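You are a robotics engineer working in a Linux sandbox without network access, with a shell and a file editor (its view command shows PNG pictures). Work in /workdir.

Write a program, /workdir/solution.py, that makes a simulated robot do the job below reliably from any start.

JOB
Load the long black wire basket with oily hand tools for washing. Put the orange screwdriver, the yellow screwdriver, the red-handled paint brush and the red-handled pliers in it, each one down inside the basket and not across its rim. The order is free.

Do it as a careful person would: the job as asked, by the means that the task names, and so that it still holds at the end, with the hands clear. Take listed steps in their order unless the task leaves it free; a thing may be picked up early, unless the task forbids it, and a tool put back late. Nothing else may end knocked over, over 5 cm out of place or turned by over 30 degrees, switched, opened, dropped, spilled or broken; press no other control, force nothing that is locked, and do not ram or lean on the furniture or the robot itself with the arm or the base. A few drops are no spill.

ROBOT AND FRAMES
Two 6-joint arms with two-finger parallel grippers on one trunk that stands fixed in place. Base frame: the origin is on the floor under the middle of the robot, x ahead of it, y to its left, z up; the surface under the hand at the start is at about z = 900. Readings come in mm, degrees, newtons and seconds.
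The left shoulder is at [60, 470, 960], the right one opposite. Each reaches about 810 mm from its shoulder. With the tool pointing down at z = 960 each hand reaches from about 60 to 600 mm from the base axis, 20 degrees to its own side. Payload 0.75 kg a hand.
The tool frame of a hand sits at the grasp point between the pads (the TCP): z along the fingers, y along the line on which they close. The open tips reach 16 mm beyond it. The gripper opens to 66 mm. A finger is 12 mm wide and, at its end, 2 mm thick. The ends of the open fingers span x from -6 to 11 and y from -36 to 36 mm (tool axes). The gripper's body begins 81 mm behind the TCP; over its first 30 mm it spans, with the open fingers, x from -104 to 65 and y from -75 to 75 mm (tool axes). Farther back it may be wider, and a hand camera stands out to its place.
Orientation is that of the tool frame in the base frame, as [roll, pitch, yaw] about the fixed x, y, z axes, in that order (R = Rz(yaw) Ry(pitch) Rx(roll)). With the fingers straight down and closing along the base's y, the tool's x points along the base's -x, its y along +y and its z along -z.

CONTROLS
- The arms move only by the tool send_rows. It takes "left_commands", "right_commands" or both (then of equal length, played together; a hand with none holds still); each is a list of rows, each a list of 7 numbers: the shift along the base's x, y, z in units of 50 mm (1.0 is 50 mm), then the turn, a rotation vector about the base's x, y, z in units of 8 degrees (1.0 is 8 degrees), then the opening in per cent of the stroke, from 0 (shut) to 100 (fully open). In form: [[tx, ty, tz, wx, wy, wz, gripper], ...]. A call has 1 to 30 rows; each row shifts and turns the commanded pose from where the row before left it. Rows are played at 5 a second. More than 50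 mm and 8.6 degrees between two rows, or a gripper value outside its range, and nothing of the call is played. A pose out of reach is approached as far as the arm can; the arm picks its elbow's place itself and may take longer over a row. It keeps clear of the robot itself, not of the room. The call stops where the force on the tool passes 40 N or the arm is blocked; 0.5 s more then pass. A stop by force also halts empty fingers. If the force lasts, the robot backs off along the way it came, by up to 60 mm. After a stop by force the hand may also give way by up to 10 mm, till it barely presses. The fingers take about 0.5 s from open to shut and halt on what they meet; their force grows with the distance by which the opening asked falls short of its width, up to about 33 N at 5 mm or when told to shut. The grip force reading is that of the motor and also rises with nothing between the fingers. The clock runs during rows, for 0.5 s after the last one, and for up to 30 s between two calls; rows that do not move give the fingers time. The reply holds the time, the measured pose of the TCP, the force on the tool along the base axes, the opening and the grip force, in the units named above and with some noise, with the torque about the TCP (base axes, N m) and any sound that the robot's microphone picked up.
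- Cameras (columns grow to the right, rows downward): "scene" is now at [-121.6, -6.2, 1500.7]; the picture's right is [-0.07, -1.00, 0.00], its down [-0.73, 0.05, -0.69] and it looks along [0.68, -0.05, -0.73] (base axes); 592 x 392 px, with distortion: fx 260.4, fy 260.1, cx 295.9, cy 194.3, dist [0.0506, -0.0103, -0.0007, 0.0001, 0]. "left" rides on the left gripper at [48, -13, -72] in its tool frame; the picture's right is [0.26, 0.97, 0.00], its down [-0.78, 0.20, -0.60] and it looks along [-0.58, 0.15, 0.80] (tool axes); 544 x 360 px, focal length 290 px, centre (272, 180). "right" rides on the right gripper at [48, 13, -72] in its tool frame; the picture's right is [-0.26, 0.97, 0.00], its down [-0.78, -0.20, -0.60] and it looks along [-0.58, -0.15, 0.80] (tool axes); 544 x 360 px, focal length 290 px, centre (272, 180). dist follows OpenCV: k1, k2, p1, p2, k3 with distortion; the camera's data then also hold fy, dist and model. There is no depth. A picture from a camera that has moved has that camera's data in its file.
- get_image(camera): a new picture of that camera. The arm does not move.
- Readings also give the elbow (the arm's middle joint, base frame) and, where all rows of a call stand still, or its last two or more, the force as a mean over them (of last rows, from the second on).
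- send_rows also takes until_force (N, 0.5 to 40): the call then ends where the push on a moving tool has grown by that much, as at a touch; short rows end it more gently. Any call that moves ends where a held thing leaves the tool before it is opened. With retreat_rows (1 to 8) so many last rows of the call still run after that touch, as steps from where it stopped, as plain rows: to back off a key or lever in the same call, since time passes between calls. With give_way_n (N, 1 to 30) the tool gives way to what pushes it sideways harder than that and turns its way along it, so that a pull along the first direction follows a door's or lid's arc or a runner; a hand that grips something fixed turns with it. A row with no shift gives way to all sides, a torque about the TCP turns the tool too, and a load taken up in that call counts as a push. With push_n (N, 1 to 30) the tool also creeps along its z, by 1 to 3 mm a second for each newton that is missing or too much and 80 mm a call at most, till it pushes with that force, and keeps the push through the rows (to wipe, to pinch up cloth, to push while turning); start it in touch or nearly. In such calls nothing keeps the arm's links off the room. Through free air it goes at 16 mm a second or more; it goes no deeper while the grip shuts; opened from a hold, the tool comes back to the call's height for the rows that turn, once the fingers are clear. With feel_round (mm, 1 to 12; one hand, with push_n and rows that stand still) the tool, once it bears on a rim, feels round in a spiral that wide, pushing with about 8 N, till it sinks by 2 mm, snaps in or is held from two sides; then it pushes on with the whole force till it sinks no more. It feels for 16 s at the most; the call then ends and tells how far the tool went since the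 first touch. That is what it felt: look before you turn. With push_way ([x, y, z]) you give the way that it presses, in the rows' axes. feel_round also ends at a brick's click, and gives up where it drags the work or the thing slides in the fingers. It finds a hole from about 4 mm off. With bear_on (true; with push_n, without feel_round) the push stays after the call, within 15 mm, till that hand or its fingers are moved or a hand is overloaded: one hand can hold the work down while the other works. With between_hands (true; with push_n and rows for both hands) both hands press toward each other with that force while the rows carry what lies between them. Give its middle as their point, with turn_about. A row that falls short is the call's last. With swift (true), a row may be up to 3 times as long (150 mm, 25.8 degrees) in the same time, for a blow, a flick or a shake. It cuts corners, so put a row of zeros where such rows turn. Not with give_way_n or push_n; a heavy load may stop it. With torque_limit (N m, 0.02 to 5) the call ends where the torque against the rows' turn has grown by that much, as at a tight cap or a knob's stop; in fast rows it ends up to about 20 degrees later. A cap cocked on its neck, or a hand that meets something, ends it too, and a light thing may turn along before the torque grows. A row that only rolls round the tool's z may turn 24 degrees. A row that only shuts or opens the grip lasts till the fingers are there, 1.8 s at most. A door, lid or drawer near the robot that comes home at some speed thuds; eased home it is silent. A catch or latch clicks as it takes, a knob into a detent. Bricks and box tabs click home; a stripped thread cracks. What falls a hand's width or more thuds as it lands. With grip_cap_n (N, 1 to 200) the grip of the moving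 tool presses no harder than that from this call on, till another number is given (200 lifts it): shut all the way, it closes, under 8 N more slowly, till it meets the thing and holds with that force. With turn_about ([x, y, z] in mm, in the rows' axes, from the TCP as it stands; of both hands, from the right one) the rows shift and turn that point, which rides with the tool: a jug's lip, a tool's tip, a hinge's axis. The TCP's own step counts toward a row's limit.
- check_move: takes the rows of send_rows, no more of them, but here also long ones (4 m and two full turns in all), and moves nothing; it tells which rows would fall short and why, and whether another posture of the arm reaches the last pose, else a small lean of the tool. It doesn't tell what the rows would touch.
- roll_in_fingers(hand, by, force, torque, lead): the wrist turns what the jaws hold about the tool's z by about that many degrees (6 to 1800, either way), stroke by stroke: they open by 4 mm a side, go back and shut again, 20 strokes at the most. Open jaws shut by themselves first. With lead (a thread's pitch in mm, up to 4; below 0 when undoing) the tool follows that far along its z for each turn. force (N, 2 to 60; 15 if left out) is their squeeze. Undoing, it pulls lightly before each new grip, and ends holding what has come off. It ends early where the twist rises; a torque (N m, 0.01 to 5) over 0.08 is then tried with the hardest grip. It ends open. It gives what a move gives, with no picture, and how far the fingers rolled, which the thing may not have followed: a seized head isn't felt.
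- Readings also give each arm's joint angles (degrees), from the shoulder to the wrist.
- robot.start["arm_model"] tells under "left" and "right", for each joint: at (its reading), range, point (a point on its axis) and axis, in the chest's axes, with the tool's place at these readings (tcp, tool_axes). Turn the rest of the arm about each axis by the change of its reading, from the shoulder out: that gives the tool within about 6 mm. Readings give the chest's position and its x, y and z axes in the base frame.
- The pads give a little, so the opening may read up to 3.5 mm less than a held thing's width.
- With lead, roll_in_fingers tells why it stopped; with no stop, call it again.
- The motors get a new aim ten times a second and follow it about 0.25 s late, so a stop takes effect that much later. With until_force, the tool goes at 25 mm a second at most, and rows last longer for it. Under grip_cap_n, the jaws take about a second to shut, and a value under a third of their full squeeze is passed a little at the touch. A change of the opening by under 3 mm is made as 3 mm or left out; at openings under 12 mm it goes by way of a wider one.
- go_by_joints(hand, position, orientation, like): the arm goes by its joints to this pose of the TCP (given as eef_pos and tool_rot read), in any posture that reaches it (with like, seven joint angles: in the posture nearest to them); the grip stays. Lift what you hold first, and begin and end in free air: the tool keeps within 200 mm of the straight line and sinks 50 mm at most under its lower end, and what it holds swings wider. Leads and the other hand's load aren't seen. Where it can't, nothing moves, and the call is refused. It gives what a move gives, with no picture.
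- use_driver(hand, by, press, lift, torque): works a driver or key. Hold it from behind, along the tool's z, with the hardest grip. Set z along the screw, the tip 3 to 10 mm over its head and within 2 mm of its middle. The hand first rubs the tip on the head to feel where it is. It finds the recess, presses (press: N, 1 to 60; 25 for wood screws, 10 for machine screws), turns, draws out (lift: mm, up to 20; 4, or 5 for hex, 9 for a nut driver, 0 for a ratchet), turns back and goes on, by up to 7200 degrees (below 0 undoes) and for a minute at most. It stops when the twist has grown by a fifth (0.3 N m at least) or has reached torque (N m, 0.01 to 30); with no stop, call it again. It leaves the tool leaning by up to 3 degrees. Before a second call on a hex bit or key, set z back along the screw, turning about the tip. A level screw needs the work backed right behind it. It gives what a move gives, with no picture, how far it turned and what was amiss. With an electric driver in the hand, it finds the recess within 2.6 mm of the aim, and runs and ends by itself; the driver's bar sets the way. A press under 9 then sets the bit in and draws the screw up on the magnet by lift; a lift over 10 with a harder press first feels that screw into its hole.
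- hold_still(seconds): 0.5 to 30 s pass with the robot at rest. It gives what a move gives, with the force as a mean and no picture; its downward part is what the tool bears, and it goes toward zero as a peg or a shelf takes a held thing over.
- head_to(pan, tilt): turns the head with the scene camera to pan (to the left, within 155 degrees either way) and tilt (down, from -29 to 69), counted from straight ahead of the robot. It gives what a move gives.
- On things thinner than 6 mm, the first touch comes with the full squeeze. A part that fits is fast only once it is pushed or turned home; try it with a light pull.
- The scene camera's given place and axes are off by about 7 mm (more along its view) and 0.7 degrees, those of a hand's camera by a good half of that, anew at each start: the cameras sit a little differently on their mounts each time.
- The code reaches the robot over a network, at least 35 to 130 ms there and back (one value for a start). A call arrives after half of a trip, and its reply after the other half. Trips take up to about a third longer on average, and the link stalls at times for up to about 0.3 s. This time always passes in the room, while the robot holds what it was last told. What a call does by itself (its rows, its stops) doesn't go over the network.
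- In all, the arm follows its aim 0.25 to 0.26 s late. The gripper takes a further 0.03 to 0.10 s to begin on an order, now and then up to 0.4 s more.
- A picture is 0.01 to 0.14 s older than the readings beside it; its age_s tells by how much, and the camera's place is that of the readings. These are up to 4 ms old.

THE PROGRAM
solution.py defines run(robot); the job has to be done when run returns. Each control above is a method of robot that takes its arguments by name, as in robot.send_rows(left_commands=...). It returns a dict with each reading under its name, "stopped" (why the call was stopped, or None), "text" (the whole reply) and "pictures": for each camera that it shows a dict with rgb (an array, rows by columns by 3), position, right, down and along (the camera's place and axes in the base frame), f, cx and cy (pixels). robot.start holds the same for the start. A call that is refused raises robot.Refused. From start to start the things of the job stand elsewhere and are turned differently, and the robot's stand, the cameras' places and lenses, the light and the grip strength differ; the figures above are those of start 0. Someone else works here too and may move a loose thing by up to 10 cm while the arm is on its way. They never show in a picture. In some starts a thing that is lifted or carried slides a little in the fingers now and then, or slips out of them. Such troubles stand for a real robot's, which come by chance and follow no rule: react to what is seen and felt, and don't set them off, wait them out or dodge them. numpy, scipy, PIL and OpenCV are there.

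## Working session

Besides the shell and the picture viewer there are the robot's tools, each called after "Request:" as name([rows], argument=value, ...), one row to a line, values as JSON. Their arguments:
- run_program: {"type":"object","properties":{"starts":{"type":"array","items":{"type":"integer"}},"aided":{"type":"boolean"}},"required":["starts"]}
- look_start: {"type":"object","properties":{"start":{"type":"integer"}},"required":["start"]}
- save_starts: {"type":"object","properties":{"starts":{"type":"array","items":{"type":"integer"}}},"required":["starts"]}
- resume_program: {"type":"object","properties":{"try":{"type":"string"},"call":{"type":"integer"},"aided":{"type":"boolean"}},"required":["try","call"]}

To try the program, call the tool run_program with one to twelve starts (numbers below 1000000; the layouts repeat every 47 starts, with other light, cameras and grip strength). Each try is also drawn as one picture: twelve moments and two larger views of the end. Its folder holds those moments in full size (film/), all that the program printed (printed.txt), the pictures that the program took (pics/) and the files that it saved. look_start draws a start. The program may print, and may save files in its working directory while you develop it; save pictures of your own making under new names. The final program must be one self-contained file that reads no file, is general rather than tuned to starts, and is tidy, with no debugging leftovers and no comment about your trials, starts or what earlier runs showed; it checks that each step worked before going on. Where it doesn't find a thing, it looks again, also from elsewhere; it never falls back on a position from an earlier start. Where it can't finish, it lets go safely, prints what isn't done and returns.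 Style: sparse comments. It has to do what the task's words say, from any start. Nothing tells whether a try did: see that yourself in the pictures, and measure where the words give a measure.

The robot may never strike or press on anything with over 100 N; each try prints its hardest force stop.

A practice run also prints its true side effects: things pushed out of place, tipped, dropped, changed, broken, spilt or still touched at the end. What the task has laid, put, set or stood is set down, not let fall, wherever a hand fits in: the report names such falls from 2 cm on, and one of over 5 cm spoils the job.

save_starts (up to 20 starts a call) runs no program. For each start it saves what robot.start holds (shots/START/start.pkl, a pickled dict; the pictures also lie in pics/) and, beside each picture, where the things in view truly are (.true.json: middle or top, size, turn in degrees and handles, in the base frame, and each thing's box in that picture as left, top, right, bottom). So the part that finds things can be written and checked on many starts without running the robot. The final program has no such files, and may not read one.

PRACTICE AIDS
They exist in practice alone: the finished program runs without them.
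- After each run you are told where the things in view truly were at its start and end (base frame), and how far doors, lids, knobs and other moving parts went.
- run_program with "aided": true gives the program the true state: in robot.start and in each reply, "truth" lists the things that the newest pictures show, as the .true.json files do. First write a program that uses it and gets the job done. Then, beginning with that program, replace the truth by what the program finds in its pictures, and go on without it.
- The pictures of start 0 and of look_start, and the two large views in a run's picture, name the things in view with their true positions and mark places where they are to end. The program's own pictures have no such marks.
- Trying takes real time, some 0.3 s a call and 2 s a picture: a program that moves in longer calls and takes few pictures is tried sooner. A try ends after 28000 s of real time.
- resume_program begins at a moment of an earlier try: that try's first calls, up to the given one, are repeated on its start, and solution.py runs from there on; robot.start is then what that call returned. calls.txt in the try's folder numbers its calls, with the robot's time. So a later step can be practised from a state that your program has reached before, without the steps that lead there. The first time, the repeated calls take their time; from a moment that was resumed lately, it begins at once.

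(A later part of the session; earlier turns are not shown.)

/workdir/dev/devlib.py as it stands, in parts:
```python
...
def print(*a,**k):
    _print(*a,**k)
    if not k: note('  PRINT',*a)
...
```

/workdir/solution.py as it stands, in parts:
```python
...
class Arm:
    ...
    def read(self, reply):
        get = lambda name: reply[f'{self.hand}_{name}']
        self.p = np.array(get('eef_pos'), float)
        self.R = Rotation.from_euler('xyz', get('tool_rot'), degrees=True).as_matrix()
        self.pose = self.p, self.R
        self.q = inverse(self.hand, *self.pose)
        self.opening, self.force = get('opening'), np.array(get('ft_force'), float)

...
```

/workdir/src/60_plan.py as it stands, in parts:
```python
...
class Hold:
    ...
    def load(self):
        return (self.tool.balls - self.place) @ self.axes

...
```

```bash
cd /workdir && cat src/70_job.py dev/devlib.py mk.sh dev/brief.sh
```

```text
# ---------------------------------------------------------------- the job

AREA = np.array([215, -720]), np.array([850, 600])
SAG = np.array([0, 0, -4., 0, 0, 0])
HAND_ERROR = np.array([7, 8, 5, 3.5, 3.5, 4.5])  # how far a hand may be from where it reads: shift and turn
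ATTEMPTS = 7


class Moved(Trouble):
    """The tool is no longer where the hand was going."""


class Job:
    def __init__(self, robot):
        self.robot = robot
        self.arms = {hand: Arm(robot, hand) for hand in SIDE}
        self.cameras = {hand: HandCamera(arm) for hand, arm in self.arms.items()}
        self.clutter = Clutter()
        self.basket = self.scene = self.contents = None
        self.offset = np.zeros(3)  # of places in the scene picture from the same places as the hands find them
        self.errors = {}  # of each hand over the basket: shift and turn from where it reads to where it is
        self.mirages = []  # leads from the scene picture where a hand's camera found nothing
        self.stock = {}  # area of each tool's colour inside the basket when that tool was lifted
        self.lifted, self.inside = set(), set()

    def prepare(self):
        self.park()
        view = self.survey()
        for pan, tilt in ((0, 52), (20, 47), (-20, 47), (0, 45)):
            if self.basket.score > .25:
                break
            self.robot.head_to(pan=pan, tilt=tilt)
            self.basket = None
            view = self.survey()
        if self.basket.score <= .25:
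            raise Trouble('the basket was not found')
        for hand in sorted(SIDE, key=lambda hand: -SIDE[hand] * self.basket.centre[1]):
            self.inspect([hand])
            self.share_offset()
        view = view.shifted(-self.offset)
        known = [self.basket.corners(10)] + [s.points(tool) for tool in TOOLS if (s := self.on_bench(view, tool))]
        for picture in (view, *(camera.first for camera in self.cameras.values())):
            self.clutter.carve(picture, known)

    def park(self, but=None):
        for hand, arm in self.arms.items():
            if hand != but:
                arm.back_out()
                arm.park()

    # Looking

    def survey(self):
        """Takes a scene picture and updates the basket's place."""
        view = View(self.robot.get_image(camera='scene')['pictures']['scene']).shifted(-self.offset)
        for arm in self.arms.values():
            for part in arm.parts():
                view.cover(view.free, part, 0)
        self.basket = find_basket(view, self.basket)
        return view

    def look_at(self, points, hands=SIDE):
        _, pose, hand = max(((*plan_look(self.cameras[hand], points, self.basket), hand) for hand in hands), key=lambda option: option[0])
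        if pose is None:
            raise Trouble('no hand can get a view')
        self.park(but=hand)
        self.arms[hand].set_opening(66)
        self.arms[hand].swing(*pose)
        return hand, self.cameras[hand].look()

    def inspect(self, hands=SIDE):
        """Looks down into the basket. A hand's first look shows its own error, later ones how the basket has shifted."""
        basket = self.basket
        hand, view = self.look_at(np.vstack([basket.grid(FLOOR + 15, 3, 9, -15), basket.grid(RIM, 2, 9)]), hands)
        doubt = 1 if self.errors else 2
        error = self.errors.get(hand, SAG)
        fix, wires = fit_to_basket(view, basket, error, HAND_ERROR * [doubt, doubt, 1, 1, 1, 1], 16 + 16 * doubt)
        if wires[:2].min() > 30:
            change = .6 * (fix - self.errors.setdefault(hand, fix))
            self.basket = replace(basket, centre=basket.centre - change[:3] * [1, 1, 0], yaw=basket.yaw - change[5])
            error = fix - change * [1, 1, 0, 0, 0, 1]
        view = view.shifted(error[:3], error[3:], view.hand[0])
        floor = self.basket.grid(FLOOR + 20, 40, 130, 6)
        cell = 4 * (HALF_WIDTH + 6) * (HALF_LENGTH + 6) / len(floor)
        self.contents = {tool: cell * view.sample(view.paint(tool, floor.mean(0)), floor).sum() for tool in TOOLS}
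        return view

    def share_offset(self):
        """Takes the error that the hands have in common as the scene camera's."""
        if self.errors:
            common = np.mean(list(self.errors.values()), 0) * [1, 1, 0, 0, 0, 0]
            self.errors = {hand: error - common for hand, error in self.errors.items()}
            self.offset += common[:3]
            self.basket = replace(self.basket, centre=self.basket.centre - common[:3])

    def on_bench(self, view, tool, low=AREA[0], high=AREA[1]):
        """The tool as it lies outside the basket, unless the other tool of its colour fits that place better."""
        view = view.without(self.basket.corners(-4))
        for _ in range(4):
            seen = find_tool(view, tool, low, high)
            if seen is None or seen.match < .2 or seen.score < .15:
                return None
            middle = seen.middle(tool)[:2]
            if view.hand is None and any(length(middle - place) < 30 for kind, place in self.mirages if kind is tool):
                view = view.without(seen.points(tool), 7)
                continue
            rivals = [(other, find_tool(view, other, middle - 130, middle + 130)) for other in TOOLS if other is not tool and other.hues == tool.hues]
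            better = [(other, s) for other, s in rivals if s and s.score > seen.score and length(s.middle(other)[:2] - middle) < 75]
            if not better:
                return seen
            view = view.without(better[0][1].points(better[0][0]), 7)
        return None

    def on_rim(self, view, tool):
        reach = np.array([HALF_WIDTH + 90, HALF_LENGTH + 60])
        seen = find_tool(view, tool, self.basket.centre[:2] - reach, self.basket.centre[:2] + reach, level=RIM + 3)
        return seen if seen and seen.match > .6 and seen.seen > .3 and seen.fill > .3 else None

    def search(self, tool):
        """Looks over the bench with the hands' cameras."""
        x, y, _ = self.basket.centre
        for middle in np.array([[x + 130, y], [x - 130, y], [x - 80, y - 330], [x + 130, y - 400], [x - 30, y + 350]]):
            _, view = self.look_at(np.array([[*(middle + d), BENCH] for d in itertools.product((-70, 0, 70), range(-180, 181, 60))]))
            seen = self.on_bench(view, tool, middle - 260, middle + 260)
            if seen and seen.clear:
                return seen
        return None

    def sight(self, hold, lead, reach, yaws=range(0, 360, 6)):
        view = self.cameras[hold.hand].look()
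        seen = find_tool(view, hold.tool, lead.point[:2] - reach, lead.point[:2] + reach, yaws, lead.level, lead)
        return seen if seen and seen.clear else None

    # Taking a tool

    def approach(self, tool, lead, failed):
        """Brings a hand over the tool, and plans anew as long as things turn out to lie elsewhere."""
        for _ in range(5):
            basket = self.basket
            hold = plan_pick(tool, lead, basket, self.clutter, failed)
            if hold is None:
                raise Trouble('it is out of reach')
            arm = self.arms[hold.hand]
            self.park(but=hold.hand)
            arm.set_opening(66)
            arm.swing(*hold.above(lead, 165))
            self.survey()
            seen = self.sight(hold, lead, 170)
            if seen is None:
                failed.append(hold)
                self.mirages.append((tool, lead.middle(tool)[:2]))
                raise Trouble('it was not seen from above')
            offset = seen.middle(tool) - lead.middle(tool)
            if length(offset) < 35 and abs(wrap(seen.yaw - lead.yaw)) < 20 and self.basket is basket:
                return hold, seen
            lead = replace(seen, point=seen.point - offset * (length(offset) < 35))
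        raise Moved('it was seen in a new place each time')

    def follow_down(self, hold, last, slack):
        seen = self.sight(hold, last, 30, last.yaw + np.arange(-12, 13, 4))
        if seen is None or length(hold.pose(seen)[0] - hold.pose(last)[0]) > slack:
            raise Moved('it is no longer under the hand')
        return seen

    def grasp(self, hold, seen):
        arm = self.arms[hold.hand]
        arm.set_opening(hold.width + hold.tool.slack)
        for height, slack in ((85, 32), (45, 18), (22, 14)):
            arm.way_out = hold.above(seen, 165)
            arm.move(*hold.above(seen, height), step=20 if height > 50 else 10, within=1.5)
            seen = self.follow_down(hold, seen, slack)
        if seen.level > BENCH:
            arm.move(*hold.pose(seen), step=6, within=1.)
        else:
            p, R = hold.above(seen, 12)
            arm.move(p, R, step=6, within=1.)
            arm.way_out = hold.lifted((p, R), 150)
            arm.touch_down(p, R, p[2] - 12)
            if arm.p[2] - hold.pose(self.follow_down(hold, seen, 22))[0][2] > 5.5:
                raise Trouble('a finger has not come down to the bench')
            if abs(hold.axes[2, 1]) > .05:
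                arm.set_opening(hold.width + RELEASE)
                arm.touch_down(arm.p, R, arm.p[2] - 6 * abs(hold.axes[2, 1]))
            elif hold.tool.height > 15:
                arm.move(*hold.lifted(arm.pose, 4))
        start = arm.pose
        arm.set_opening(0)
        arm.set_opening(0)
        if abs(arm.opening - hold.width + 1) > 8:
            raise Trouble(f'the fingers shut to {arm.opening:.0f} mm')
        arm.load, hold.width = hold.load(), max(hold.width, arm.opening + 1)
        self.lifted.add(hold.tool)
        arm.follow([hold.lifted(start, h) for h in (4, 10, 18, 28, 40, 55, 73, 93, 115, 137, 159) if hold.firm or h < 20])
        arm.way_out = None
        return seen

    def check_hold(self, hold):
        """A picture with the held tool blanked out, and the hold as it is now."""
        arm, tool = self.arms[hold.hand], hold.tool
        view = self.cameras[hold.hand].look(empty=False)
        p, R = view.hand
        axes = R @ hold.axes.T
        seen = find_in_hand(view, tool, (p - axes @ hold.place, axes), hold.grip[2])
        if not arm.holding or seen.match < .33:
            raise Trouble('it is not in the fingers as it was taken')
        for shell in tool.shells:
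            view.cover(view.free, seen.point + shell @ seen.axes.T, 0, 5)
        now = replace(hold, place=(p - seen.point) @ seen.axes, axes=seen.axes.T @ R)
        if now.like(hold):
            return view, hold
        arm.load = now.load()
        return view, now

    # Putting it down

    def descend(self, hold, drop):
        """Lowers the tool into the basket; tells whether basket and hold have stayed as they were, and gives the hold."""
        arm, basket = self.arms[hold.hand], self.basket
        (top, R), (bottom, _) = drop.hover, drop.release
        aim = lambda share: (top + (bottom - top) * share - fix[:3], rotation(-fix[3:]) @ R)
        fix = prior = self.errors.get(hold.hand, SAG) * [1, 1, 1, 0, 0, 1]
        for share in (0, .45, 1):
            self.survey()
            view, now = self.check_hold(hold)
            if now is not hold or self.basket is not basket:
                return False, now
            found, wires = fit_to_basket(view, basket, prior, HAND_ERROR * .7, 16)
            if wires[:2].min() > 40 and length(found[:3] - prior[:3]) < 15:
                fix = found
            arm.way_out = aim(0)
            arm.move(*aim(share), step=12, within=1.5)
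        self.survey()
        return self.basket is basket, hold

    def put_in(self, hold):
        arm = self.arms[hold.hand]
        _, hold = self.check_hold(hold)
        for _ in range(5):
            drop = plan_drop(hold, self.basket)
            if drop is None or drop.cost > 380:
                raise Trouble('the basket is out of reach with this hold')
            arm.swing(*drop.hover)
            there, hold = self.descend(hold, drop)
            if there:
                return self.release(hold)
            arm.back_out()
        raise Trouble('it could not be brought into the basket')

    def release(self, hold):
        """Lets go and draws back; shutting the fingers then shows whether the tool has stayed on one of them."""
        arm = self.arms[hold.hand]
        low, high = arm.pose, arm.way_out
        arm.let_go(hold.width + RELEASE)
        for wider in (2, 3):
            arm.move(*high, step=15)
            arm.set_opening(0)
            arm.set_opening(0)
            if arm.opening < 3.5:
                break
            arm.move(*low, step=12)
            arm.let_go(hold.width + wider * RELEASE)
        arm.back_out()
        arm.let_go(66)

    def set_down(self, hold, origin):
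        """Lays the held tool where it is easier to take; with a weak hold it stays just over the bench on the way."""
        arm = self.arms[hold.hand]
        arm.back_out()
        others = [s.points(tool) for tool in TOOLS if tool not in self.inside | {hold.tool} and (s := self.on_bench(self.scene, tool))]
        bare = self.scene.without(self.basket.corners(20), 3)
        for shell in hold.tool.shells:
            bare.cover(bare.free, origin.point + shell @ origin.axes.T, 0, 5)
        origin = replace(origin, point=np.r_[origin.point[:2], BENCH + hold.tool.height])
        p, R = hold.pose(plan_relay(hold, origin, self.basket, self.clutter, others + [litter(bare)], bench_edge(self.scene)))
        p, R = hold.lifted((p, R), BENCH + 20 - arm.lowest(p, R))
        above = hold.lifted((p, R), 150)
        if hold.firm:
            arm.swing(*above)
        arm.way_out = above
        arm.move(p, R, step=12, within=2.)
        arm.touch_down(p, R, p[2] - 20)
        arm.let_go(hold.width + hold.tool.slack)

    # The whole of it

    def locate(self, tool):
        """Where the tool lies; None if it is down in the basket."""
        self.park()
        self.scene = self.survey()
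        lead = self.on_bench(self.scene, tool)
        if lead is None or (tool in self.lifted and not lead.plain):
            across = self.on_rim(self.inspect(), tool)
            if across:
                return across
            if self.contents[tool] > 1.1 * self.stock[tool] + .15 * tool.area:
                return None
        lead = lead or self.search(tool)
        if lead is None and not (tool in self.lifted and self.contents[tool] > .15 * tool.area):
            self.mirages.clear()
            raise Trouble('it was not found')
        return lead

    def carry(self, tool, lead, failed):
        hold, seen = self.approach(tool, lead, failed)
        arm = self.arms[hold.hand]
        try:
            seen = self.grasp(hold, seen)
            if hold.firm:
                self.put_in(hold)
            else:
                self.set_down(hold, seen)
        except Trouble as trouble:
            if not isinstance(trouble, Moved):
                failed.append(hold)
            if arm.holding and hold.firm:
                self.set_down(hold, seen)
            raise
        finally:
            if arm.grip == 0:
                arm.let_go(max(arm.opening, hold.width) + RELEASE)

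    def load(self, tool):
        self.stock[tool] = self.contents[tool]
        failed = []
        for attempt in range(ATTEMPTS + 1):
            try:
                lead = self.locate(tool)
                if lead is None:
                    self.inside.add(tool)
                    return
                if attempt < ATTEMPTS:
                    self.carry(tool, lead, failed)
            except Trouble as error:
                print(f'{tool.name}: {error}')

    def review(self):
        """Strikes off any tool that is seen outside the basket or across its rim after all."""
        above = self.inspect()
        self.park()
        scene = self.survey()
        for tool in TOOLS:
            seen = self.on_bench(scene, tool)
            if (seen and seen.plain) or self.on_rim(above, tool):
                self.inside.discard(tool)


def run(robot):
    job = Job(robot)
    try:
        job.prepare()
        for _ in range(2):
            left = [tool for tool in TOOLS if tool not in job.inside]
            for tool in left:
                job.load(tool)
            if left:
                job.review()
    except (Trouble, robot.Refused) as trouble:
        print(f'Stopped: {trouble}')
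    missing = [tool.name for tool in TOOLS if tool not in job.inside]
    print('Not in the basket: ' + ', '.join(missing) if missing else 'All four tools are in the basket.')


import pickle,time,traceback
np.set_printoptions(precision=1,suppress=True,linewidth=200)
LOG=[];TRUTH={};NOTES=open('notes.txt','w')
TNAME={'pliers':'ring pliers'}
def note(*a): print(*a,file=NOTES,flush=True)
class Spy:
    def __init__(s,robot): s.r=robot; s.start=robot.start; s.Refused=robot.Refused; s.n=0; s.t=0; s.take(robot.start)
    def take(s,r):
        s.t=r.get('t',s.t)
        for t in r.get('truth',[]): TRUTH[t['name']]=dict(t,t=s.t)
    def __getattr__(s,name):
        def call(**k):
            r=getattr(s.r,name)(**k); s.n+=1; s.take(r); s.last=r
            if name=='get_image': s.pic=r['pictures'][k['camera']]
            if r.get('stopped'): note('   STOP call',s.n,r['stopped'])
            return r
        return call
def fmt(x):
    if isinstance(x,Sighting): return 'S(%s %.0f seen %.2f m %.2f f %.2f st %.0f sc %.2f)'%(x.point.round(),x.yaw,x.seen,x.match,x.fill,x.strain,x.score)
    if isinstance(x,Hold):
        G=x.axes; return 'H(%s %s t%.0f l%.0f %s)'%(x.hand,x.tool.name[:3],-np.degrees(np.arcsin(G[2,0]/np.hypot(G[2,0],G[2,2]))),np.degrees(np.arcsin(G[2,1])),('+' if G[0,0]>0 else '-')+(' g%d'%x.tool.grips.index(x.grip) if len(x.tool.grips)>1 else '')+('' if x.firm else ' WEAK'))
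    if isinstance(x,Drop): return 'D(c%.0f %s->%s z%s)'%(x.cost,x.hover[0].round(),x.release[0].round(),(x.release[1][:,2]*10).round())
    if isinstance(x,Basket): return 'B(%s %.1f %.2f)'%(x.centre[:2].round(),x.yaw,x.score)
    if isinstance(x,(tuple,list)): return ' '.join(map(fmt,x))
    if isinstance(x,View): return ''
    return str(x)
def truth_of(tool):
    t=TRUTH.get(TNAME.get(tool.name,tool.name))
    return t and 'T(%s yaw %.0f tilt %.0f z %s)'%(t['centre'],t['yaw'],t['tilt'],t['foot_top_z'])
CUR={}
def trace(owner,name,extra=None):
    f=getattr(owner,name) if owner else globals()[name]
    def g(*a,**k):
        for x in a:
            if isinstance(x,Hold): CUR['hold']=x
        r=f(*a,**k); note('%3d %4.0fs'%(SPY.n,SPY.t),name,fmt(r) if r is not None else '-',extra(*a) if extra else ''); return r
    setattr(owner,name,g) if owner else globals().__setitem__(name,g)
_look=HandCamera.look
def _looklog(self,*a,**k):
    v=_look(self,*a,**k); A=self.arm
    LOG.append(dict(kind='hand',n=SPY.n,hand=A.hand,pose=A.pose,opening=A.opening,pic=SPY.pic,truth=dict(TRUTH),shift=self.SHIFTS[self.votes.argmax()],load=A.load.copy(),
                    hold=CUR.get('hold') and (CUR['hold'].tool.name,CUR['hold'].place,CUR['hold'].axes),basket=CUR.get('job') and (CUR['job'].basket.centre,CUR['job'].basket.yaw),by=traceback.extract_stack()[-2].name))
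    return v
HandCamera.look=_looklog
_survey=Job.survey
def _surveylog(self,*a,**k):
    CUR['job']=self; b=self.basket; v=_survey(self,*a,**k)
    if b is not self.basket: note('%3d BASKET'%SPY.n,fmt(self.basket),TRUTH.get('mesh basket',{}).get('top'))
    LOG.append(dict(kind='scene',n=SPY.n,pic=SPY.pic,truth=dict(TRUTH),free=v.free>.5)); return v
Job.survey=_surveylog
arm_state=lambda A:'p%s op %.1f g%.0f F%s'%(A.p.round(),A.opening,SPY.last[A.hand+'_grip_force'],SPY.last[A.hand+'_ft_force'])
trace(None,'plan_pick',lambda t,s,*a:fmt(s)); trace(Job,'sight'); trace(Arm,'touch_down',lambda A,p,*a:arm_state(A)+' exp %.0f'%a[1])
trace(Job,'grasp',lambda j,h,*a:arm_state(j.arms[h.hand])); trace(None,'fit_to_basket'); trace(None,'plan_relay'); trace(Job,'on_rim'); trace(Job,'search')
trace(None,'find_in_hand',lambda v,t,pose,w:'op %.1f '%CUR['job'].arms[CUR['hold'].hand].opening+'p%s '%v.hand[0].round()+str(truth_of(t)))
trace(Job,'inspect',lambda j,*a:fmt(j.basket)+' offset %s contents %s'%(j.offset,[int(x) for x in j.contents.values()])); trace(Job,'locate',lambda j,t:t.name+' '+str(truth_of(t))); trace(Job,'check_hold')
trace(Job,'put_in',lambda j,h,*a:fmt(CUR.get('drop'))+' '+str(truth_of(h.tool)))
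_pd=plan_drop
def plan_drop(*a,**k): CUR['drop']=_pd(*a,**k); return CUR['drop']
_print=print
def print(*a,**k):
    _print(*a,**k)
    if not k: note('  PRINT',*a)
_run=run
def run(robot):
    global SPY
    SPY=Spy(robot)
    try: _run(SPY)
    finally: pickle.dump(LOG,open('log.pkl','wb'))
#!/bin/bash
cd /workdir; cat "$@" > solution.py
#!/bin/bash
grep -v -e ' on_rim -' -e 'fit_to_basket' -e ' check_hold' "$@" | sed -e 's/screwdriver//g; s/  */ /g; s/\.0\b//g; s/\. / /g; s/\.\]/]/g; s/; the commanded pose is now the measured one//; s/ st [0-9]* sc / sc /' | cut -c1-190
```

```bash
cd /workdir && ./mk.sh src/*.py dev/devlib.py && python3 -c "import ast;ast.parse(open('solution.py').read())"
```

```text
(no output)
```

Request:
run_program(starts=[59,53,50,72], aided=true)

```text
start 59: the program ran to its end; ended at 563 s after 367 calls; force stops 2, the hardest at 40 N; side effects: spacer tipped; spacer was pushed out of place; picture: runs/025_start59/film.png
truly, at the start (base frame, mm): orange screwdriver middle [292.0, 17.0, 920.0], turned -60.0 degrees; yellow screwdriver middle [351.0, -386.0, 913.0], turned 85.0 degrees; paint brush middle [325.0, 400.0, 908.0], turned 120.0 degrees; ring pliers middle [762.0, -379.0, 906.0], turned 73.0 degrees; shift solenoid middle [472.0, -610.0, 1011.0], turned -158.0 degrees; hex key middle [404.0, -384.0, 902.0], turned -175.0 degrees; shift solenoid middle [486.0, -642.0, 1011.0], turned -158.0 degrees; shift solenoid middle [496.0, -670.0, 1011.0], turned -158.0 degrees; valve body middle [454.0, -725.0, 1010.0], turned -158.0 degrees; shift solenoid middle [506.0, -701.0, 1011.0], turned -158.0 degrees; clutch drum middle [421.0, -709.0, 940.0], turned -90.0 degrees; shift solenoid middle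 [518.0, -732.0, 1011.0], turned -158.0 degrees; funnel middle [580.0, 290.0, 962.0], turned -90.0 degrees
truly, at the end (base frame, mm): orange screwdriver middle [411.0, 1.0, 924.0], turned 94.0 degrees; yellow screwdriver middle [481.0, 37.0, 931.0], turned -85.0 degrees; paint brush middle [467.0, -24.0, 912.0], turned 96.0 degrees; ring pliers middle [468.0, -46.0, 928.0], turned 170.0 degrees; shift solenoid middle [472.0, -610.0, 1011.0], turned -158.0 degrees; shift solenoid middle [486.0, -642.0, 1011.0], turned -158.0 degrees; valve body middle [454.0, -725.0, 1010.0], turned -158.0 degrees; clutch drum middle [421.0, -709.0, 940.0], turned -90.0 degrees; shift solenoid middle [496.0, -670.0, 1011.0], turned -158.0 degrees; shift solenoid middle [506.0, -701.0, 1011.0], turned -158.0 degrees; shift solenoid middle [518.0, -732.0, 1011.0], turned -158.0 degrees; shift solenoid middle [536.0, -788.0, 1011.0], turned -158.0 degrees
truly, parts that move: tester on key slides from 0 (shut) to 2 (open) mm: -0 at the start, -0 to -0 on the way, -0 at the end; test key slides from 0 (shut) to 2 (open) mm: -0 at the start, -0 to -0 on the way, -0 at the end; pliers handle turns from 0 (shut) to 24 (open) degrees: -0 at the start, -0 to 11.6 on the way, 11.6 at the end; probe arm turns from -9 (shut) to 106 (open) degrees: 106 at the start, 106 to 106 on the way, 106 at the end; pump hub bush slides from 0 (shut) to 15 (open) mm: 0 at the start, 0 to 0 on the way, 0 at the end
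pliers: stopped in row 1 (right hand): the force on the tool passed its limit at 40 N (the readings are from after the stop); the commanded pose is now the measured one
pliers: stopped in row 3 (right hand): the force on the tool passed its limit at 40 N (the readings are from after the stop); the commanded pose is now the measured one
pliers: stopped in row 14 (right hand): the held thing left the tool; the commanded pose is now the measured one
All four tools are in the basket.

start 53: the program ran to its end; ended at 525 s after 369 calls; force stops 0; side effects: none; picture: runs/025_start53/film.png
truly, at the start (base frame, mm): orange screwdriver middle [319.0, -34.0, 920.0], turned 99.0 degrees; yellow screwdriver middle [414.0, -249.0, 913.0], turned 93.0 degrees; paint brush middle [477.0, 294.0, 908.0], turned 97.0 degrees; ring pliers middle [605.0, -465.0, 906.0], turned -3.0 degrees; hex key middle [454.0, -434.0, 902.0], turned -175.0 degrees; mesh basket middle [495.0, -80.0, 972.0], turned -90.0 degrees
truly, at the end (base frame, mm): orange screwdriver middle [522.0, -42.0, 920.0], turned 89.0 degrees; yellow screwdriver middle [493.0, -70.0, 923.0], turned 92.0 degrees; paint brush middle [473.0, -52.0, 912.0], turned 84.0 degrees; ring pliers middle [530.0, -89.0, 956.0], turned 10.0 degrees; shift solenoid middle [522.0, -660.0, 1011.0], turned -158.0 degrees; shift solenoid middle [536.0, -692.0, 1011.0], turned -158.0 degrees; clutch drum middle [471.0, -759.0, 940.0], turned -90.0 degrees; valve body middle [504.0, -775.0, 1010.0], turned -158.0 degrees; hex key middle [454.0, -434.0, 902.0], turned -175.0 degrees; shift solenoid middle [546.0, -720.0, 1011.0], turned -158.0 degrees; shift solenoid middle [556.0, -751.0, 1011.0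], turned -158.0 degrees; shift solenoid middle [568.0, -782.0, 1011.0], turned -158.0 degrees
truly, parts that move: pliers handle turns from 0 (shut) to 24 (open) degrees: -0 at the start, -0 to 9.2 on the way, 7 at the end; bath heat key slides from 0 (shut) to 2 (open) mm: -0 at the start, -0 to -0 on the way, -0 at the end; tester on key slides from 0 (shut) to 2 (open) mm: -0 at the start, -0 to -0 on the way, -0 at the end; test key slides from 0 (shut) to 2 (open) mm: -0 at the start, -0 to -0 on the way, -0 at the end; bath start key slides from 0 (shut) to 2 (open) mm: -0 at the start, -0 to -0 on the way, -0 at the end; pump hub bush slides from 0 (shut) to 15 (open) mm: 0 at the start, 0 to 0 on the way, 0 at the end
pliers: it could not be brought into the basket
All four tools are in the basket.

start 50: the program ran to its end; ended at 729 s after 471 calls; force stops 0; side effects: none; picture: runs/025_start50/film.png
truly, at the start (base frame, mm): orange screwdriver middle [298.0, -55.0, 920.0], turned 84.0 degrees; mesh basket top [429.0, -108.0, 905.0], turned 92.0 degrees; yellow screwdriver middle [258.0, -339.0, 913.0], turned -96.0 degrees; paint brush middle [374.0, 211.0, 908.0], turned -168.0 degrees; ring pliers middle [540.0, -503.0, 906.0], turned 105.0 degrees; hex key middle [404.0, -434.0, 902.0], turned -175.0 degrees; mesh basket middle [429.0, -108.0, 972.0], turned 92.0 degrees; funnel middle [580.0, 240.0, 962.0], turned -90.0 degrees; pliers handle middle [541.0, -453.0, 906.0], turned to -0.0 degrees (shut 0.0, open 24.0)
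truly, at the end (base frame, mm): orange screwdriver middle [442.0, -121.0, 917.0], turned -83.0 degrees; mesh basket top [429.0, -108.0, 905.0], turned 92.0 degrees; yellow screwdriver middle [431.0, -133.0, 929.0], turned 89.0 degrees; paint brush middle [410.0, -131.0, 928.0], turned 90.0 degrees; ring pliers middle [463.0, -169.0, 960.0], turned 106.0 degrees; shift solenoid middle [472.0, -660.0, 1011.0], turned -158.0 degrees; shift solenoid middle [486.0, -692.0, 1011.0], turned -158.0 degrees; valve body middle [454.0, -775.0, 1010.0], turned -158.0 degrees; shift solenoid middle [496.0, -720.0, 1011.0], turned -158.0 degrees; clutch drum middle [421.0, -759.0, 940.0], turned -90.0 degrees; hex key middle [404.0, -434.0, 902.0], turned -175.0 degrees; shift solenoid middle [506.0, -751.0, 1011.0], turned -158.0 degrees; shift solenoid middle [518.0, -782.0, 1011.0], turned -158.0 degrees
truly, parts that move: pliers handle turns from 0 (shut) to 24 (open) degrees: -0 at the start, -0 to 9.1 on the way, 9.1 at the end; tester on key slides from 0 (shut) to 2 (open) mm: -0 at the start, -0 to -0 on the way, -0 at the end; test key slides from 0 (shut) to 2 (open) mm: -0 at the start, -0 to -0 on the way, -0 at the end; pump hub bush slides from 0 (shut) to 15 (open) mm: 0 at the start, 0 to 0 on the way, 0 at the end
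orange screwdriver: stopped in row 11 (right hand): the held thing left the tool; the commanded pose is now the measured one
orange screwdriver: it was not seen from above
orange screwdriver: it was not found
orange screwdriver: it was not seen from above
orange screwdriver: it was seen in a new place each time
yellow screwdriver: stopped in row 6 (right hand): the held thing left the tool; the commanded pose is now the measured one
pliers: stopped in row 8 (right hand): the held thing left the tool; the commanded pose is now the measured one
All four tools are in the basket.

start 72: the program ran to its end; ended at 430 s after 317 calls; force stops 0; side effects: none; picture: runs/025_start72/film.png
truly, at the start (base frame, mm): orange screwdriver middle [360.0, -49.0, 920.0], turned -90.0 degrees; mesh basket top [453.0, 33.0, 905.0], turned -88.0 degrees; yellow screwdriver middle [377.0, -323.0, 913.0], turned 160.0 degrees; paint brush middle [326.0, 262.0, 908.0], turned -90.0 degrees; ring pliers middle [546.0, -530.0, 906.0], turned -58.0 degrees; hex key middle [454.0, -434.0, 902.0], turned -175.0 degrees; shift solenoid middle [522.0, -660.0, 1011.0], turned -158.0 degrees; shift solenoid middle [536.0, -692.0, 1011.0], turned -158.0 degrees; pliers handle middle [560.0, -578.0, 906.0], turned to -0.0 degrees (shut 0.0, open 24.0); shift solenoid middle [546.0, -720.0, 1011.0], turned -158.0 degrees; clutch drum middle [471.0, -759.0, 940.0], turned -90.0 degrees; valve body middle [504.0, -775.0, 1010.0], turned -158.0 degrees; shift solenoid middle [556.0, -751.0, 1011.0], turned -158.0 degrees; shift solenoid middle [568.0, -782.0, 1011.0], turned -158.0 degrees
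truly, at the end (base frame, mm): orange screwdriver middle [421.0, 30.0, 924.0], turned 97.0 degrees; mesh basket top [456.0, 33.0, 905.0], turned -87.0 degrees; yellow screwdriver middle [495.0, 21.0, 932.0], turned 89.0 degrees; paint brush middle [453.0, 68.0, 916.0], turned -76.0 degrees; ring pliers middle [481.0, -29.0, 936.0], turned 177.0 degrees; shift solenoid middle [522.0, -660.0, 1011.0], turned -158.0 degrees; shift solenoid middle [536.0, -692.0, 1011.0], turned -158.0 degrees; clutch drum middle [471.0, -759.0, 940.0], turned -90.0 degrees; valve body middle [504.0, -775.0, 1010.0], turned -158.0 degrees; shift solenoid middle [546.0, -720.0, 1011.0], turned -158.0 degrees; shift solenoid middle [556.0, -751.0, 1011.0], turned -158.0 degrees
truly, parts that move: pliers handle turns from 0 (shut) to 24 (open) degrees: -0 at the start, -0 to 15.7 on the way, 15.7 at the end; test key slides from 0 (shut) to 2 (open) mm: -0 at the start, -0 to -0 on the way, -0 at the end; tester on key slides from 0 (shut) to 2 (open) mm: -0 at the start, -0 to -0 on the way, -0 at the end; bath heat key slides from 0 (shut) to 2 (open) mm: -0 at the start, -0 to -0 on the way, -0 at the end
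pliers: stopped in row 11 (right hand): the held thing left the tool; the commanded pose is now the measured one
All four tools are in the basket.
```

```bash
cd /workdir && dev/brief.sh runs/025_start59/notes.txt | grep -v -e ' inspect' | tail -60
```

```text
116 167s find_in_hand S([ 450 -4 1116] 92 seen 0.34 m 0.95 f 0.00 sc 0.00) op 25 p[ 447 6 1117] T([449, 21, 1098] yaw 89 tilt 44 z [1015, 1181])
129 183s put_in - D(c173 [ 445 43 1171]->[ 444 -28 1052] z[ 3 -6 -7]) T([472, -26, 925] yaw 95 tilt 47 z [893, 957])
135 200s locate - paint brush T([472, -26, 925] yaw 95 tilt 47 z [893, 957])
137 207s locate S([ 340 -474 912] -91 seen 1.00 m 0.81 f 0.72 sc 1.20) yellow T([351, -386, 913] yaw 85 tilt 2 z [898, 929])
137 207s plan_pick H(right yel t-33 l-7 +) S([ 340 -474 912] -91 seen 1.00 m 0.81 f 0.72 sc 1.20)
141 218s sight S([ 333 -416 910] 84 seen 1.00 m 0.96 f 0.87 sc 1.79) 
141 218s plan_pick H(right yel t-0 l0 -) S([ 343 -423 913] 84 seen 1.00 m 0.96 f 0.87 sc 1.79)
145 225s sight S([ 345 -410 913] 85 seen 1.00 m 0.95 f 0.83 sc 1.81) 
151 231s sight S([ 344 -417 916] 84 seen 0.63 m 1.00 f 0.60 sc 1.44) 
155 234s sight S([ 345 -420 914] 83 seen 0.61 m 0.99 f 0.59 sc 1.43) 
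157 236s sight S([ 345 -422 912] 83 seen 0.63 m 0.98 f 0.64 sc 1.46) 
165 242s touch_down - p[ 346 -420 916] op 41.9 g2 F[3.2, 0.8, 13.4] exp 917
166 242s sight S([ 347 -423 910] 83 seen 0.66 m 0.98 f 0.61 sc 1.44) 
169 247s grasp S([ 345 -422 912] 83 seen 0.63 m 0.98 f 0.64 sc 1.46) p[ 347 -421 1075] op 16 g21 F[0.7, -0.2, -9.7]
170 247s find_in_hand S([ 347 -423 1070] 83 seen 0.36 m 0.95 f 0.00 sc 0.00) op 16 p[ 347 -421 1075] T([353, -387, 1072] yaw 84 tilt 2 z [1057, 1086])
174 257s find_in_hand S([ 460 -58 1153] -92 seen 0.36 m 0.59 f 0.00 sc 0.00) op 15.8 p[ 459 -62 1156] T([459, -86, 1129] yaw -92 tilt 34 z [1063, 1195])
180 261s find_in_hand S([ 457 -59 1167] -90 seen 0.36 m 0.59 f 0.00 sc 0.00) op 15.8 p[ 456 -64 1170] T([457, -87, 1141] yaw -90 tilt 36 z [1073, 1210])
186 266s find_in_hand S([ 458 -23 1109] -91 seen 0.36 m 0.57 f 0.00 sc 0.00) op 15.8 p[ 457 -28 1112] T([457, -51, 1084] yaw -89 tilt 36 z [1015, 1152])
199 282s put_in - D(c166 [ 459 -68 1164]->[ 459 13 1029] z[ 2 6 -8]) T([481, 32, 941] yaw -89 tilt 17 z [902, 979])
205 298s locate - yellow T([481, 32, 941] yaw -89 tilt 17 z [902, 979])
207 305s locate S([ 708 -365 907] 180 seen 1.00 m 0.85 f 0.68 sc 1.45) pliers T([762, -379, 906] yaw 73 tilt 0 z [899, 914])
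207 305s plan_pick H(right pli t-33 l8 - g0) S([ 708 -365 907] 180 seen 1.00 m 0.85 f 0.68 sc 1.45)
211 314s sight S([ 714 -366 905] -177 seen 0.67 m 0.93 f 0.47 sc 1.20) 
217 319s sight S([ 716 -371 904] -178 seen 0.64 m 0.92 f 0.51 sc 1.26) 
222 324s sight S([ 718 -373 906] -178 seen 0.48 m 0.92 f 0.37 sc 1.07) 
227 327s sight S([ 718 -373 906] -179 seen 0.43 m 0.91 f 0.35 sc 1.00) 
 STOP call 229 stopped in row 1 (right hand): the force on the tool passed its limit at 40 N (the readings are from after the stop)
 PRINT pliers: stopped in row 1 (right hand): the force on the tool passed its limit at 40 N (the readings are from after the stop)
 STOP call 230 stopped in row 3 (right hand): the force on the tool passed its limit at 40 N (the readings are from after the stop)
 PRINT pliers: stopped in row 3 (right hand): the force on the tool passed its limit at 40 N (the readings are from after the stop)
233 340s locate S([ 709 -365 907] -180 seen 1.00 m 0.87 f 0.69 sc 1.48) pliers T([762, -379, 906] yaw 73 tilt 0 z [899, 914])
233 340s plan_pick H(right pli t-33 l8 - g0) S([ 709 -365 907] -180 seen 1.00 m 0.87 f 0.69 sc 1.48)
237 349s sight S([ 715 -364 905] -179 seen 0.95 m 0.95 f 0.61 sc 1.46) 
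242 354s sight S([ 716 -370 904] -178 seen 0.59 m 0.92 f 0.46 sc 1.20) 
245 356s sight S([ 718 -372 906] -179 seen 0.50 m 0.92 f 0.40 sc 1.10) 
247 358s sight S([ 719 -373 907] -179 seen 0.44 m 0.94 f 0.37 sc 1.02) 
255 365s touch_down - p[ 754 -352 918] op 33 g0 F[12.8, 1.7, 7] exp 918
256 365s sight S([ 721 -372 907] -179 seen 0.46 m 0.99 f 0.38 sc 1.00) 
261 370s touch_down - p[ 756 -351 917] op 23 g0 F[13.9, 0.2, 7.4] exp 919
264 374s grasp S([ 719 -373 907] -179 seen 0.44 m 0.94 f 0.37 sc 1.02) p[ 682 -341 1080] op 11.8 g21 F[-3.1, -1.3, -12]
265 374s find_in_hand S([ 646 -359 1070] 180 seen 0.57 m 0.98 f 0.00 sc 0.00) op 11.8 p[ 683 -341 1080] T([684, -367, 1055] yaw 66 tilt 26 z [1003, 1108])
 STOP call 266 stopped in row 14 (right hand): the held thing left the tool
 PRINT pliers: stopped in row 14 (right hand): the held thing left the tool
274 397s locate S([ 543 -319 907] -164 seen 0.63 m 0.78 f 0.39 sc 0.96) pliers T([591, -319, 906] yaw 87 tilt 0 z [899, 914])
274 397s plan_pick H(right pli t11 l0 + g1) S([ 543 -319 907] -164 seen 0.63 m 0.78 f 0.39 sc 0.96)
278 406s sight S([ 540 -312 905] -164 seen 1.00 m 0.94 f 0.69 sc 1.44) 
282 410s sight S([ 542 -317 906] -165 seen 0.84 m 0.98 f 0.70 sc 1.37) 
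287 414s sight S([ 543 -318 908] -165 seen 0.72 m 1.00 f 0.63 sc 1.27) 
289 416s sight S([ 543 -319 909] -166 seen 0.75 m 0.99 f 0.65 sc 1.29) 
301 425s touch_down - p[ 616 -336 918] op 31.4 g0 F[18, 5.9, 13.4] exp 920
302 425s sight S([ 544 -321 908] -165 seen 0.56 m 1.00 f 0.50 sc 1.07) 
305 431s grasp S([ 543 -319 909] -166 seen 0.75 m 0.99 f 0.65 sc 1.29) p[ 591 -347 1072] op 12.2 g21 F[-3.1, 0, -11.4]
306 431s find_in_hand S([ 521 -324 1047] -172 seen 0.57 m 1.00 f 0.00 sc 0.00) op 12.2 p[ 591 -346 1072] T([569, -327, 1051] yaw 79 tilt 21 z [1016, 1087])
309 436s find_in_hand S([ 444 -154 1151] -89 seen 0.57 m 0.98 f 0.00 sc 0.00) op 12.2 p[ 447 -82 1177] T([448, -103, 1159] yaw 164 tilt 67 z [1125, 1194])
315 440s find_in_hand S([ 443 -156 1158] -90 seen 0.57 m 1.00 f 0.00 sc 0.00) op 12.2 p[ 448 -85 1187] T([448, -105, 1169] yaw 159 tilt 67 z [1130, 1207])
321 445s find_in_hand S([ 444 -124 1094] -89 seen 0.57 m 0.99 f 0.00 sc 0.00) op 12.2 p[ 449 -52 1121] T([449, -71, 1103] yaw 163 tilt 66 z [1067, 1139])
334 461s put_in - D(c164 [ 453 -85 1170]->[ 453 -14 1050] z[ 8 0 -7]) T([468, -46, 928] yaw 170 tilt 28 z [900, 957])
361 541s search - 
361 541s locate - pliers T([468, -46, 928] yaw 170 tilt 28 z [900, 957])
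 PRINT All four tools are in the basket.
```

View /workdir/runs/025_start59/film.png

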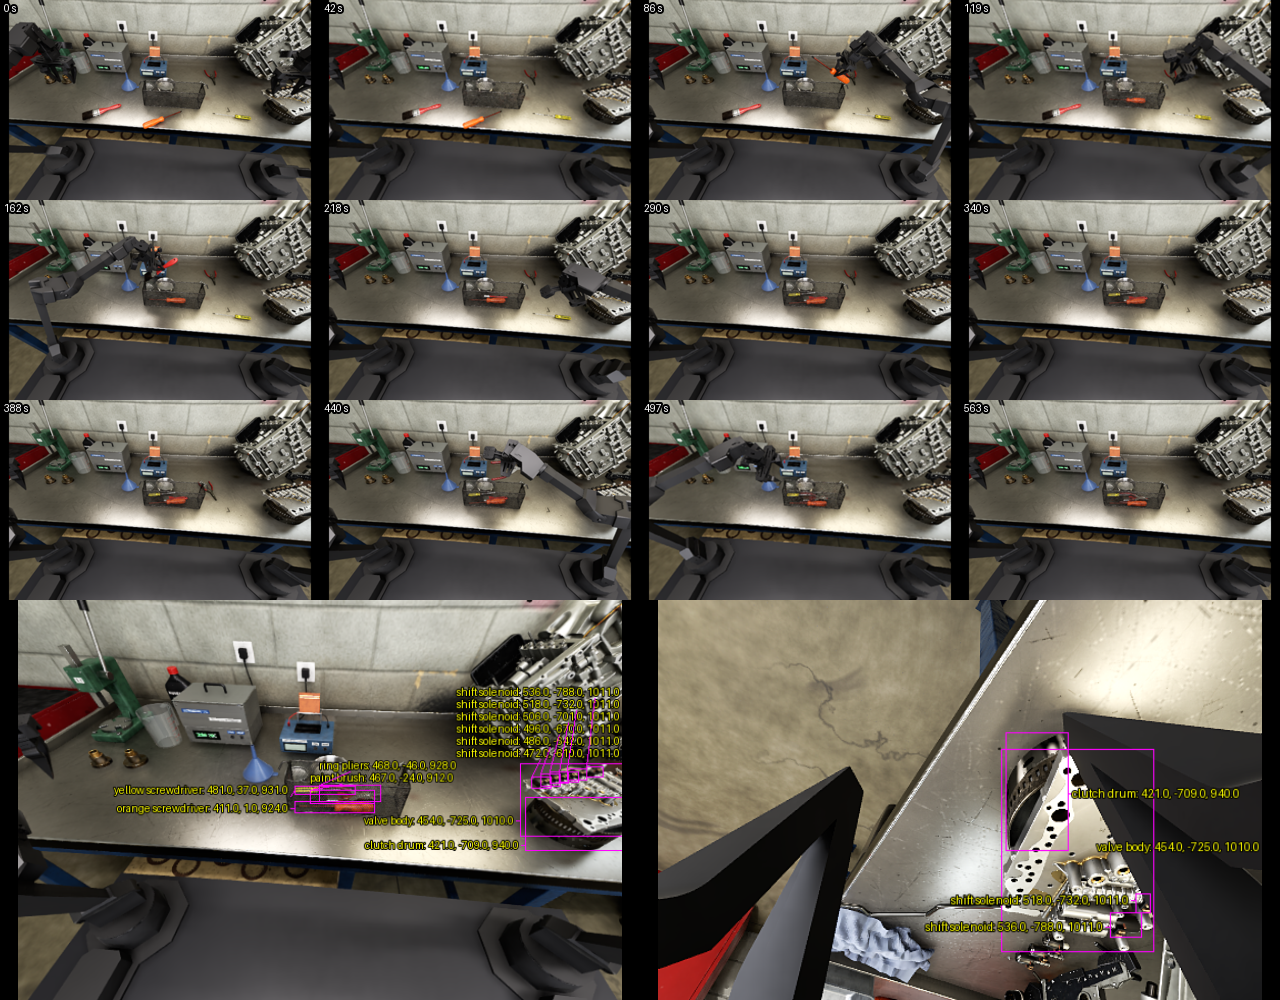

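```bash
cd /workdir && cat dev/logsheet.py && grep -l -i spacer -r shots/*/pics/*.json 2>/dev/null | head; python3 - <<'E'
import pickle
L=pickle.load(open('/workdir/runs/025_start59/log.pkl','rb'))
names=set()
for e in L: names|=set(e['truth'])
print(names)
E
sed -n 222,236p runs/025_start59/calls.txt | cut -c1-400; cat runs/025_start59/printed.txt
```

```text
import sys,glob,pickle,cv2,numpy as np
sys.path.insert(0,'/workdir/dev'); from data import sheet
ims=[]
for pat,sel in zip(sys.argv[1::2],sys.argv[2::2]):
  L=pickle.load(open(sorted(glob.glob(f'/workdir/runs/{pat}/log.pkl'))[0],'rb')); sel=eval(sel)
  for e in L:
    if not (sel(e) if callable(sel) else e['n'] in sel): continue
    im=e['pic']['rgb'][:,:,::-1]
    if e['kind']=='scene': im=im[50:290,115:478]
    im=cv2.resize(im,(408,270),interpolation=cv2.INTER_AREA); cv2.putText(im,'%s %d %s'%(pat.split('start')[-1],e['n'],e.get('by','')),(4,262),0,.55,(0,255,255),2); ims.append(im)
sheet(ims[:20],4)
shots/0/pics/000_left.true.json
shots/0/pics/000_right.true.json
shots/0/pics/000_scene.true.json
shots/11/pics/000_left.true.json
shots/11/pics/000_right.true.json
shots/11/pics/000_scene.true.json
shots/16/pics/000_left.true.json
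shots/16/pics/000_right.true.json
shots/16/pics/000_scene.true.json
shots/21/pics/000_left.true.json
{'filter cover', 'mesh basket', 'spacer sleeve', 'steel parts dish', 'valve body', 'clutch drum', 'paint brush', 'orange screwdriver', 'ring pliers', 'solenoid tester', 'pump hub bush', 'tester on key', 'hex key', 'test key', 'funnel', 'valve body bolt', 'probe arm', 'yellow screwdriver', 'pliers handle', 'servo cover', 'shift solenoid'}
222 323.6 s get_image
223 324.8 s send_rows
224 325.5 s send_rows
225 326.3 s send_rows
226 327.1 s send_rows
227 327.1 s get_image
228 328.5 s send_rows
229 329.7 s send_rows
230 330.8 s send_rows
231 333.5 s send_rows
232 339.5 s send_rows
233 339.6 s get_image
234 342.3 s send_rows
235 348.6 s send_rows
236 348.6 s get_image
pliers: stopped in row 1 (right hand): the force on the tool passed its limit at 40 N (the readings are from after the stop); the commanded pose is now the measured one
pliers: stopped in row 3 (right hand): the force on the tool passed its limit at 40 N (the readings are from after the stop); the commanded pose is now the measured one
pliers: stopped in row 14 (right hand): the held thing left the tool; the commanded pose is now the measured one
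All four tools are in the basket.
```

```bash
cd /workdir && python3 dev/logsheet.py 025_start59 '(205,290)'
```

```text
(no output)
```

View /workdir/pics/z.png

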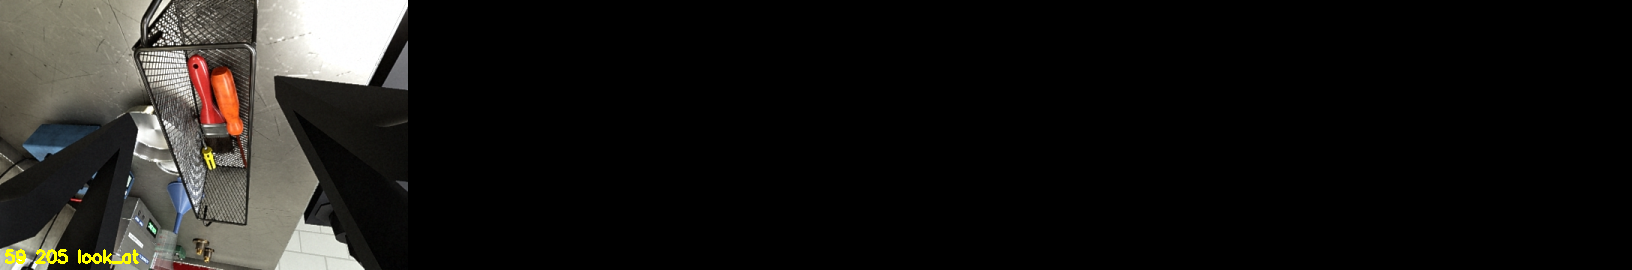

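```bash
cd /workdir && python3 - <<'E'
import pickle,json,glob
L=pickle.load(open('/workdir/runs/025_start59/log.pkl','rb'))
last=None
for e in L:
    t=e['truth'].get('spacer sleeve')
    if t and t!=last: print(e['n'],e['kind'],t); last=t
for f in sorted(glob.glob('shots/*/pics/000_scene.true.json'),key=lambda f:int(f.split('/')[1])):
    T=json.load(open(f)); 
    T=T if isinstance(T,list) else T.get('things',T)
    for t in T:
        if 'spacer' in t['name']: print(f.split('/')[1],t)
E
```

```text
155 hand {'name': 'spacer sleeve', 'centre': [609.0, -273.0, 903.0], 'size': [8.0, 8.0, 7.0], 'yaw': -90.0, 'tilt': 0, 'foot_top_z': [900.0, 907.0], 't': 234.1}
157 hand {'name': 'spacer sleeve', 'centre': [609.0, -273.0, 903.0], 'size': [8.0, 8.0, 7.0], 'yaw': -90.0, 'tilt': 0, 'foot_top_z': [900.0, 907.0], 't': 235.5}
278 hand {'name': 'spacer sleeve', 'centre': [612.0, -278.0, 904.0], 'size': [8.0, 8.0, 7.0], 'yaw': -154.0, 'tilt': 90, 'foot_top_z': [898.0, 909.0], 't': 405.6}
282 hand {'name': 'spacer sleeve', 'centre': [612.0, -278.0, 904.0], 'size': [8.0, 8.0, 7.0], 'yaw': -154.0, 'tilt': 90, 'foot_top_z': [898.0, 909.0], 't': 410.1}
287 hand {'name': 'spacer sleeve', 'centre': [612.0, -278.0, 904.0], 'size': [8.0, 8.0, 7.0], 'yaw': -154.0, 'tilt': 90, 'foot_top_z': [898.0, 909.0], 't': 414.2}
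289 hand {'name': 'spacer sleeve', 'centre': [612.0, -278.0, 904.0], 'size': [8.0, 8.0, 7.0], 'yaw': -154.0, 'tilt': 90, 'foot_top_z': [898.0, 909.0], 't': 415.6}
302 hand {'name': 'spacer sleeve', 'centre': [612.0, -278.0, 904.0], 'size': [8.0, 8.0, 7.0], 'yaw': -154.0, 'tilt': 90, 'foot_top_z': [898.0, 909.0], 't': 425.3}
306 hand {'name': 'spacer sleeve', 'centre': [612.0, -278.0, 904.0], 'size': [8.0, 8.0, 7.0], 'yaw': -154.0, 'tilt': 90, 'foot_top_z': [898.0, 909.0], 't': 430.6}
343 hand {'name': 'spacer sleeve', 'centre': [612.0, -278.0, 904.0], 'size': [8.0, 8.0, 7.0], 'yaw': -154.0, 'tilt': 90, 'foot_top_z': [898.0, 909.0], 't': 482.7}
353 hand {'name': 'spacer sleeve', 'centre': [612.0, -278.0, 904.0], 'size': [8.0, 8.0, 7.0], 'yaw': -154.0, 'tilt': 90, 'foot_top_z': [898.0, 909.0], 't': 516.7}
357 hand {'name': 'spacer sleeve', 'centre': [612.0, -278.0, 904.0], 'size': [8.0, 8.0, 7.0], 'yaw': -154.0, 'tilt': 90, 'foot_top_z': [898.0, 909.0], 't': 526.9}
0 {'name': 'spacer sleeve', 'centre': [609.0, -323.0, 903.0], 'size': [8.0, 8.0, 7.0], 'yaw': -90.0, 'tilt': 0, 'foot_top_z': [900.0, 907.0]}
5 {'name': 'spacer sleeve', 'centre': [609.0, -373.0, 903.0], 'size': [8.0, 8.0, 7.0], 'yaw': -90.0, 'tilt': 0, 'foot_top_z': [900.0, 907.0]}
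11 {'name': 'spacer sleeve', 'centre': [609.0, -323.0, 903.0], 'size': [8.0, 8.0, 7.0], 'yaw': -90.0, 'tilt': 0, 'foot_top_z': [900.0, 907.0]}
16 {'name': 'spacer sleeve', 'centre': [609.0, -323.0, 903.0], 'size': [8.0, 8.0, 7.0], 'yaw': -90.0, 'tilt': 0, 'foot_top_z': [900.0, 907.0]}
21 {'name': 'spacer sleeve', 'centre': [609.0, -323.0, 903.0], 'size': [8.0, 8.0, 7.0], 'yaw': -90.0, 'tilt': 0, 'foot_top_z': [900.0, 907.0]}
22 {'name': 'spacer sleeve', 'centre': [609.0, -323.0, 903.0], 'size': [8.0, 8.0, 7.0], 'yaw': -90.0, 'tilt': 0, 'foot_top_z': [900.0, 907.0]}
```

```bash
cd /workdir && python3 dev/logsheet.py 025_start59 'range(207,290)'
```

```text
(no output)
```

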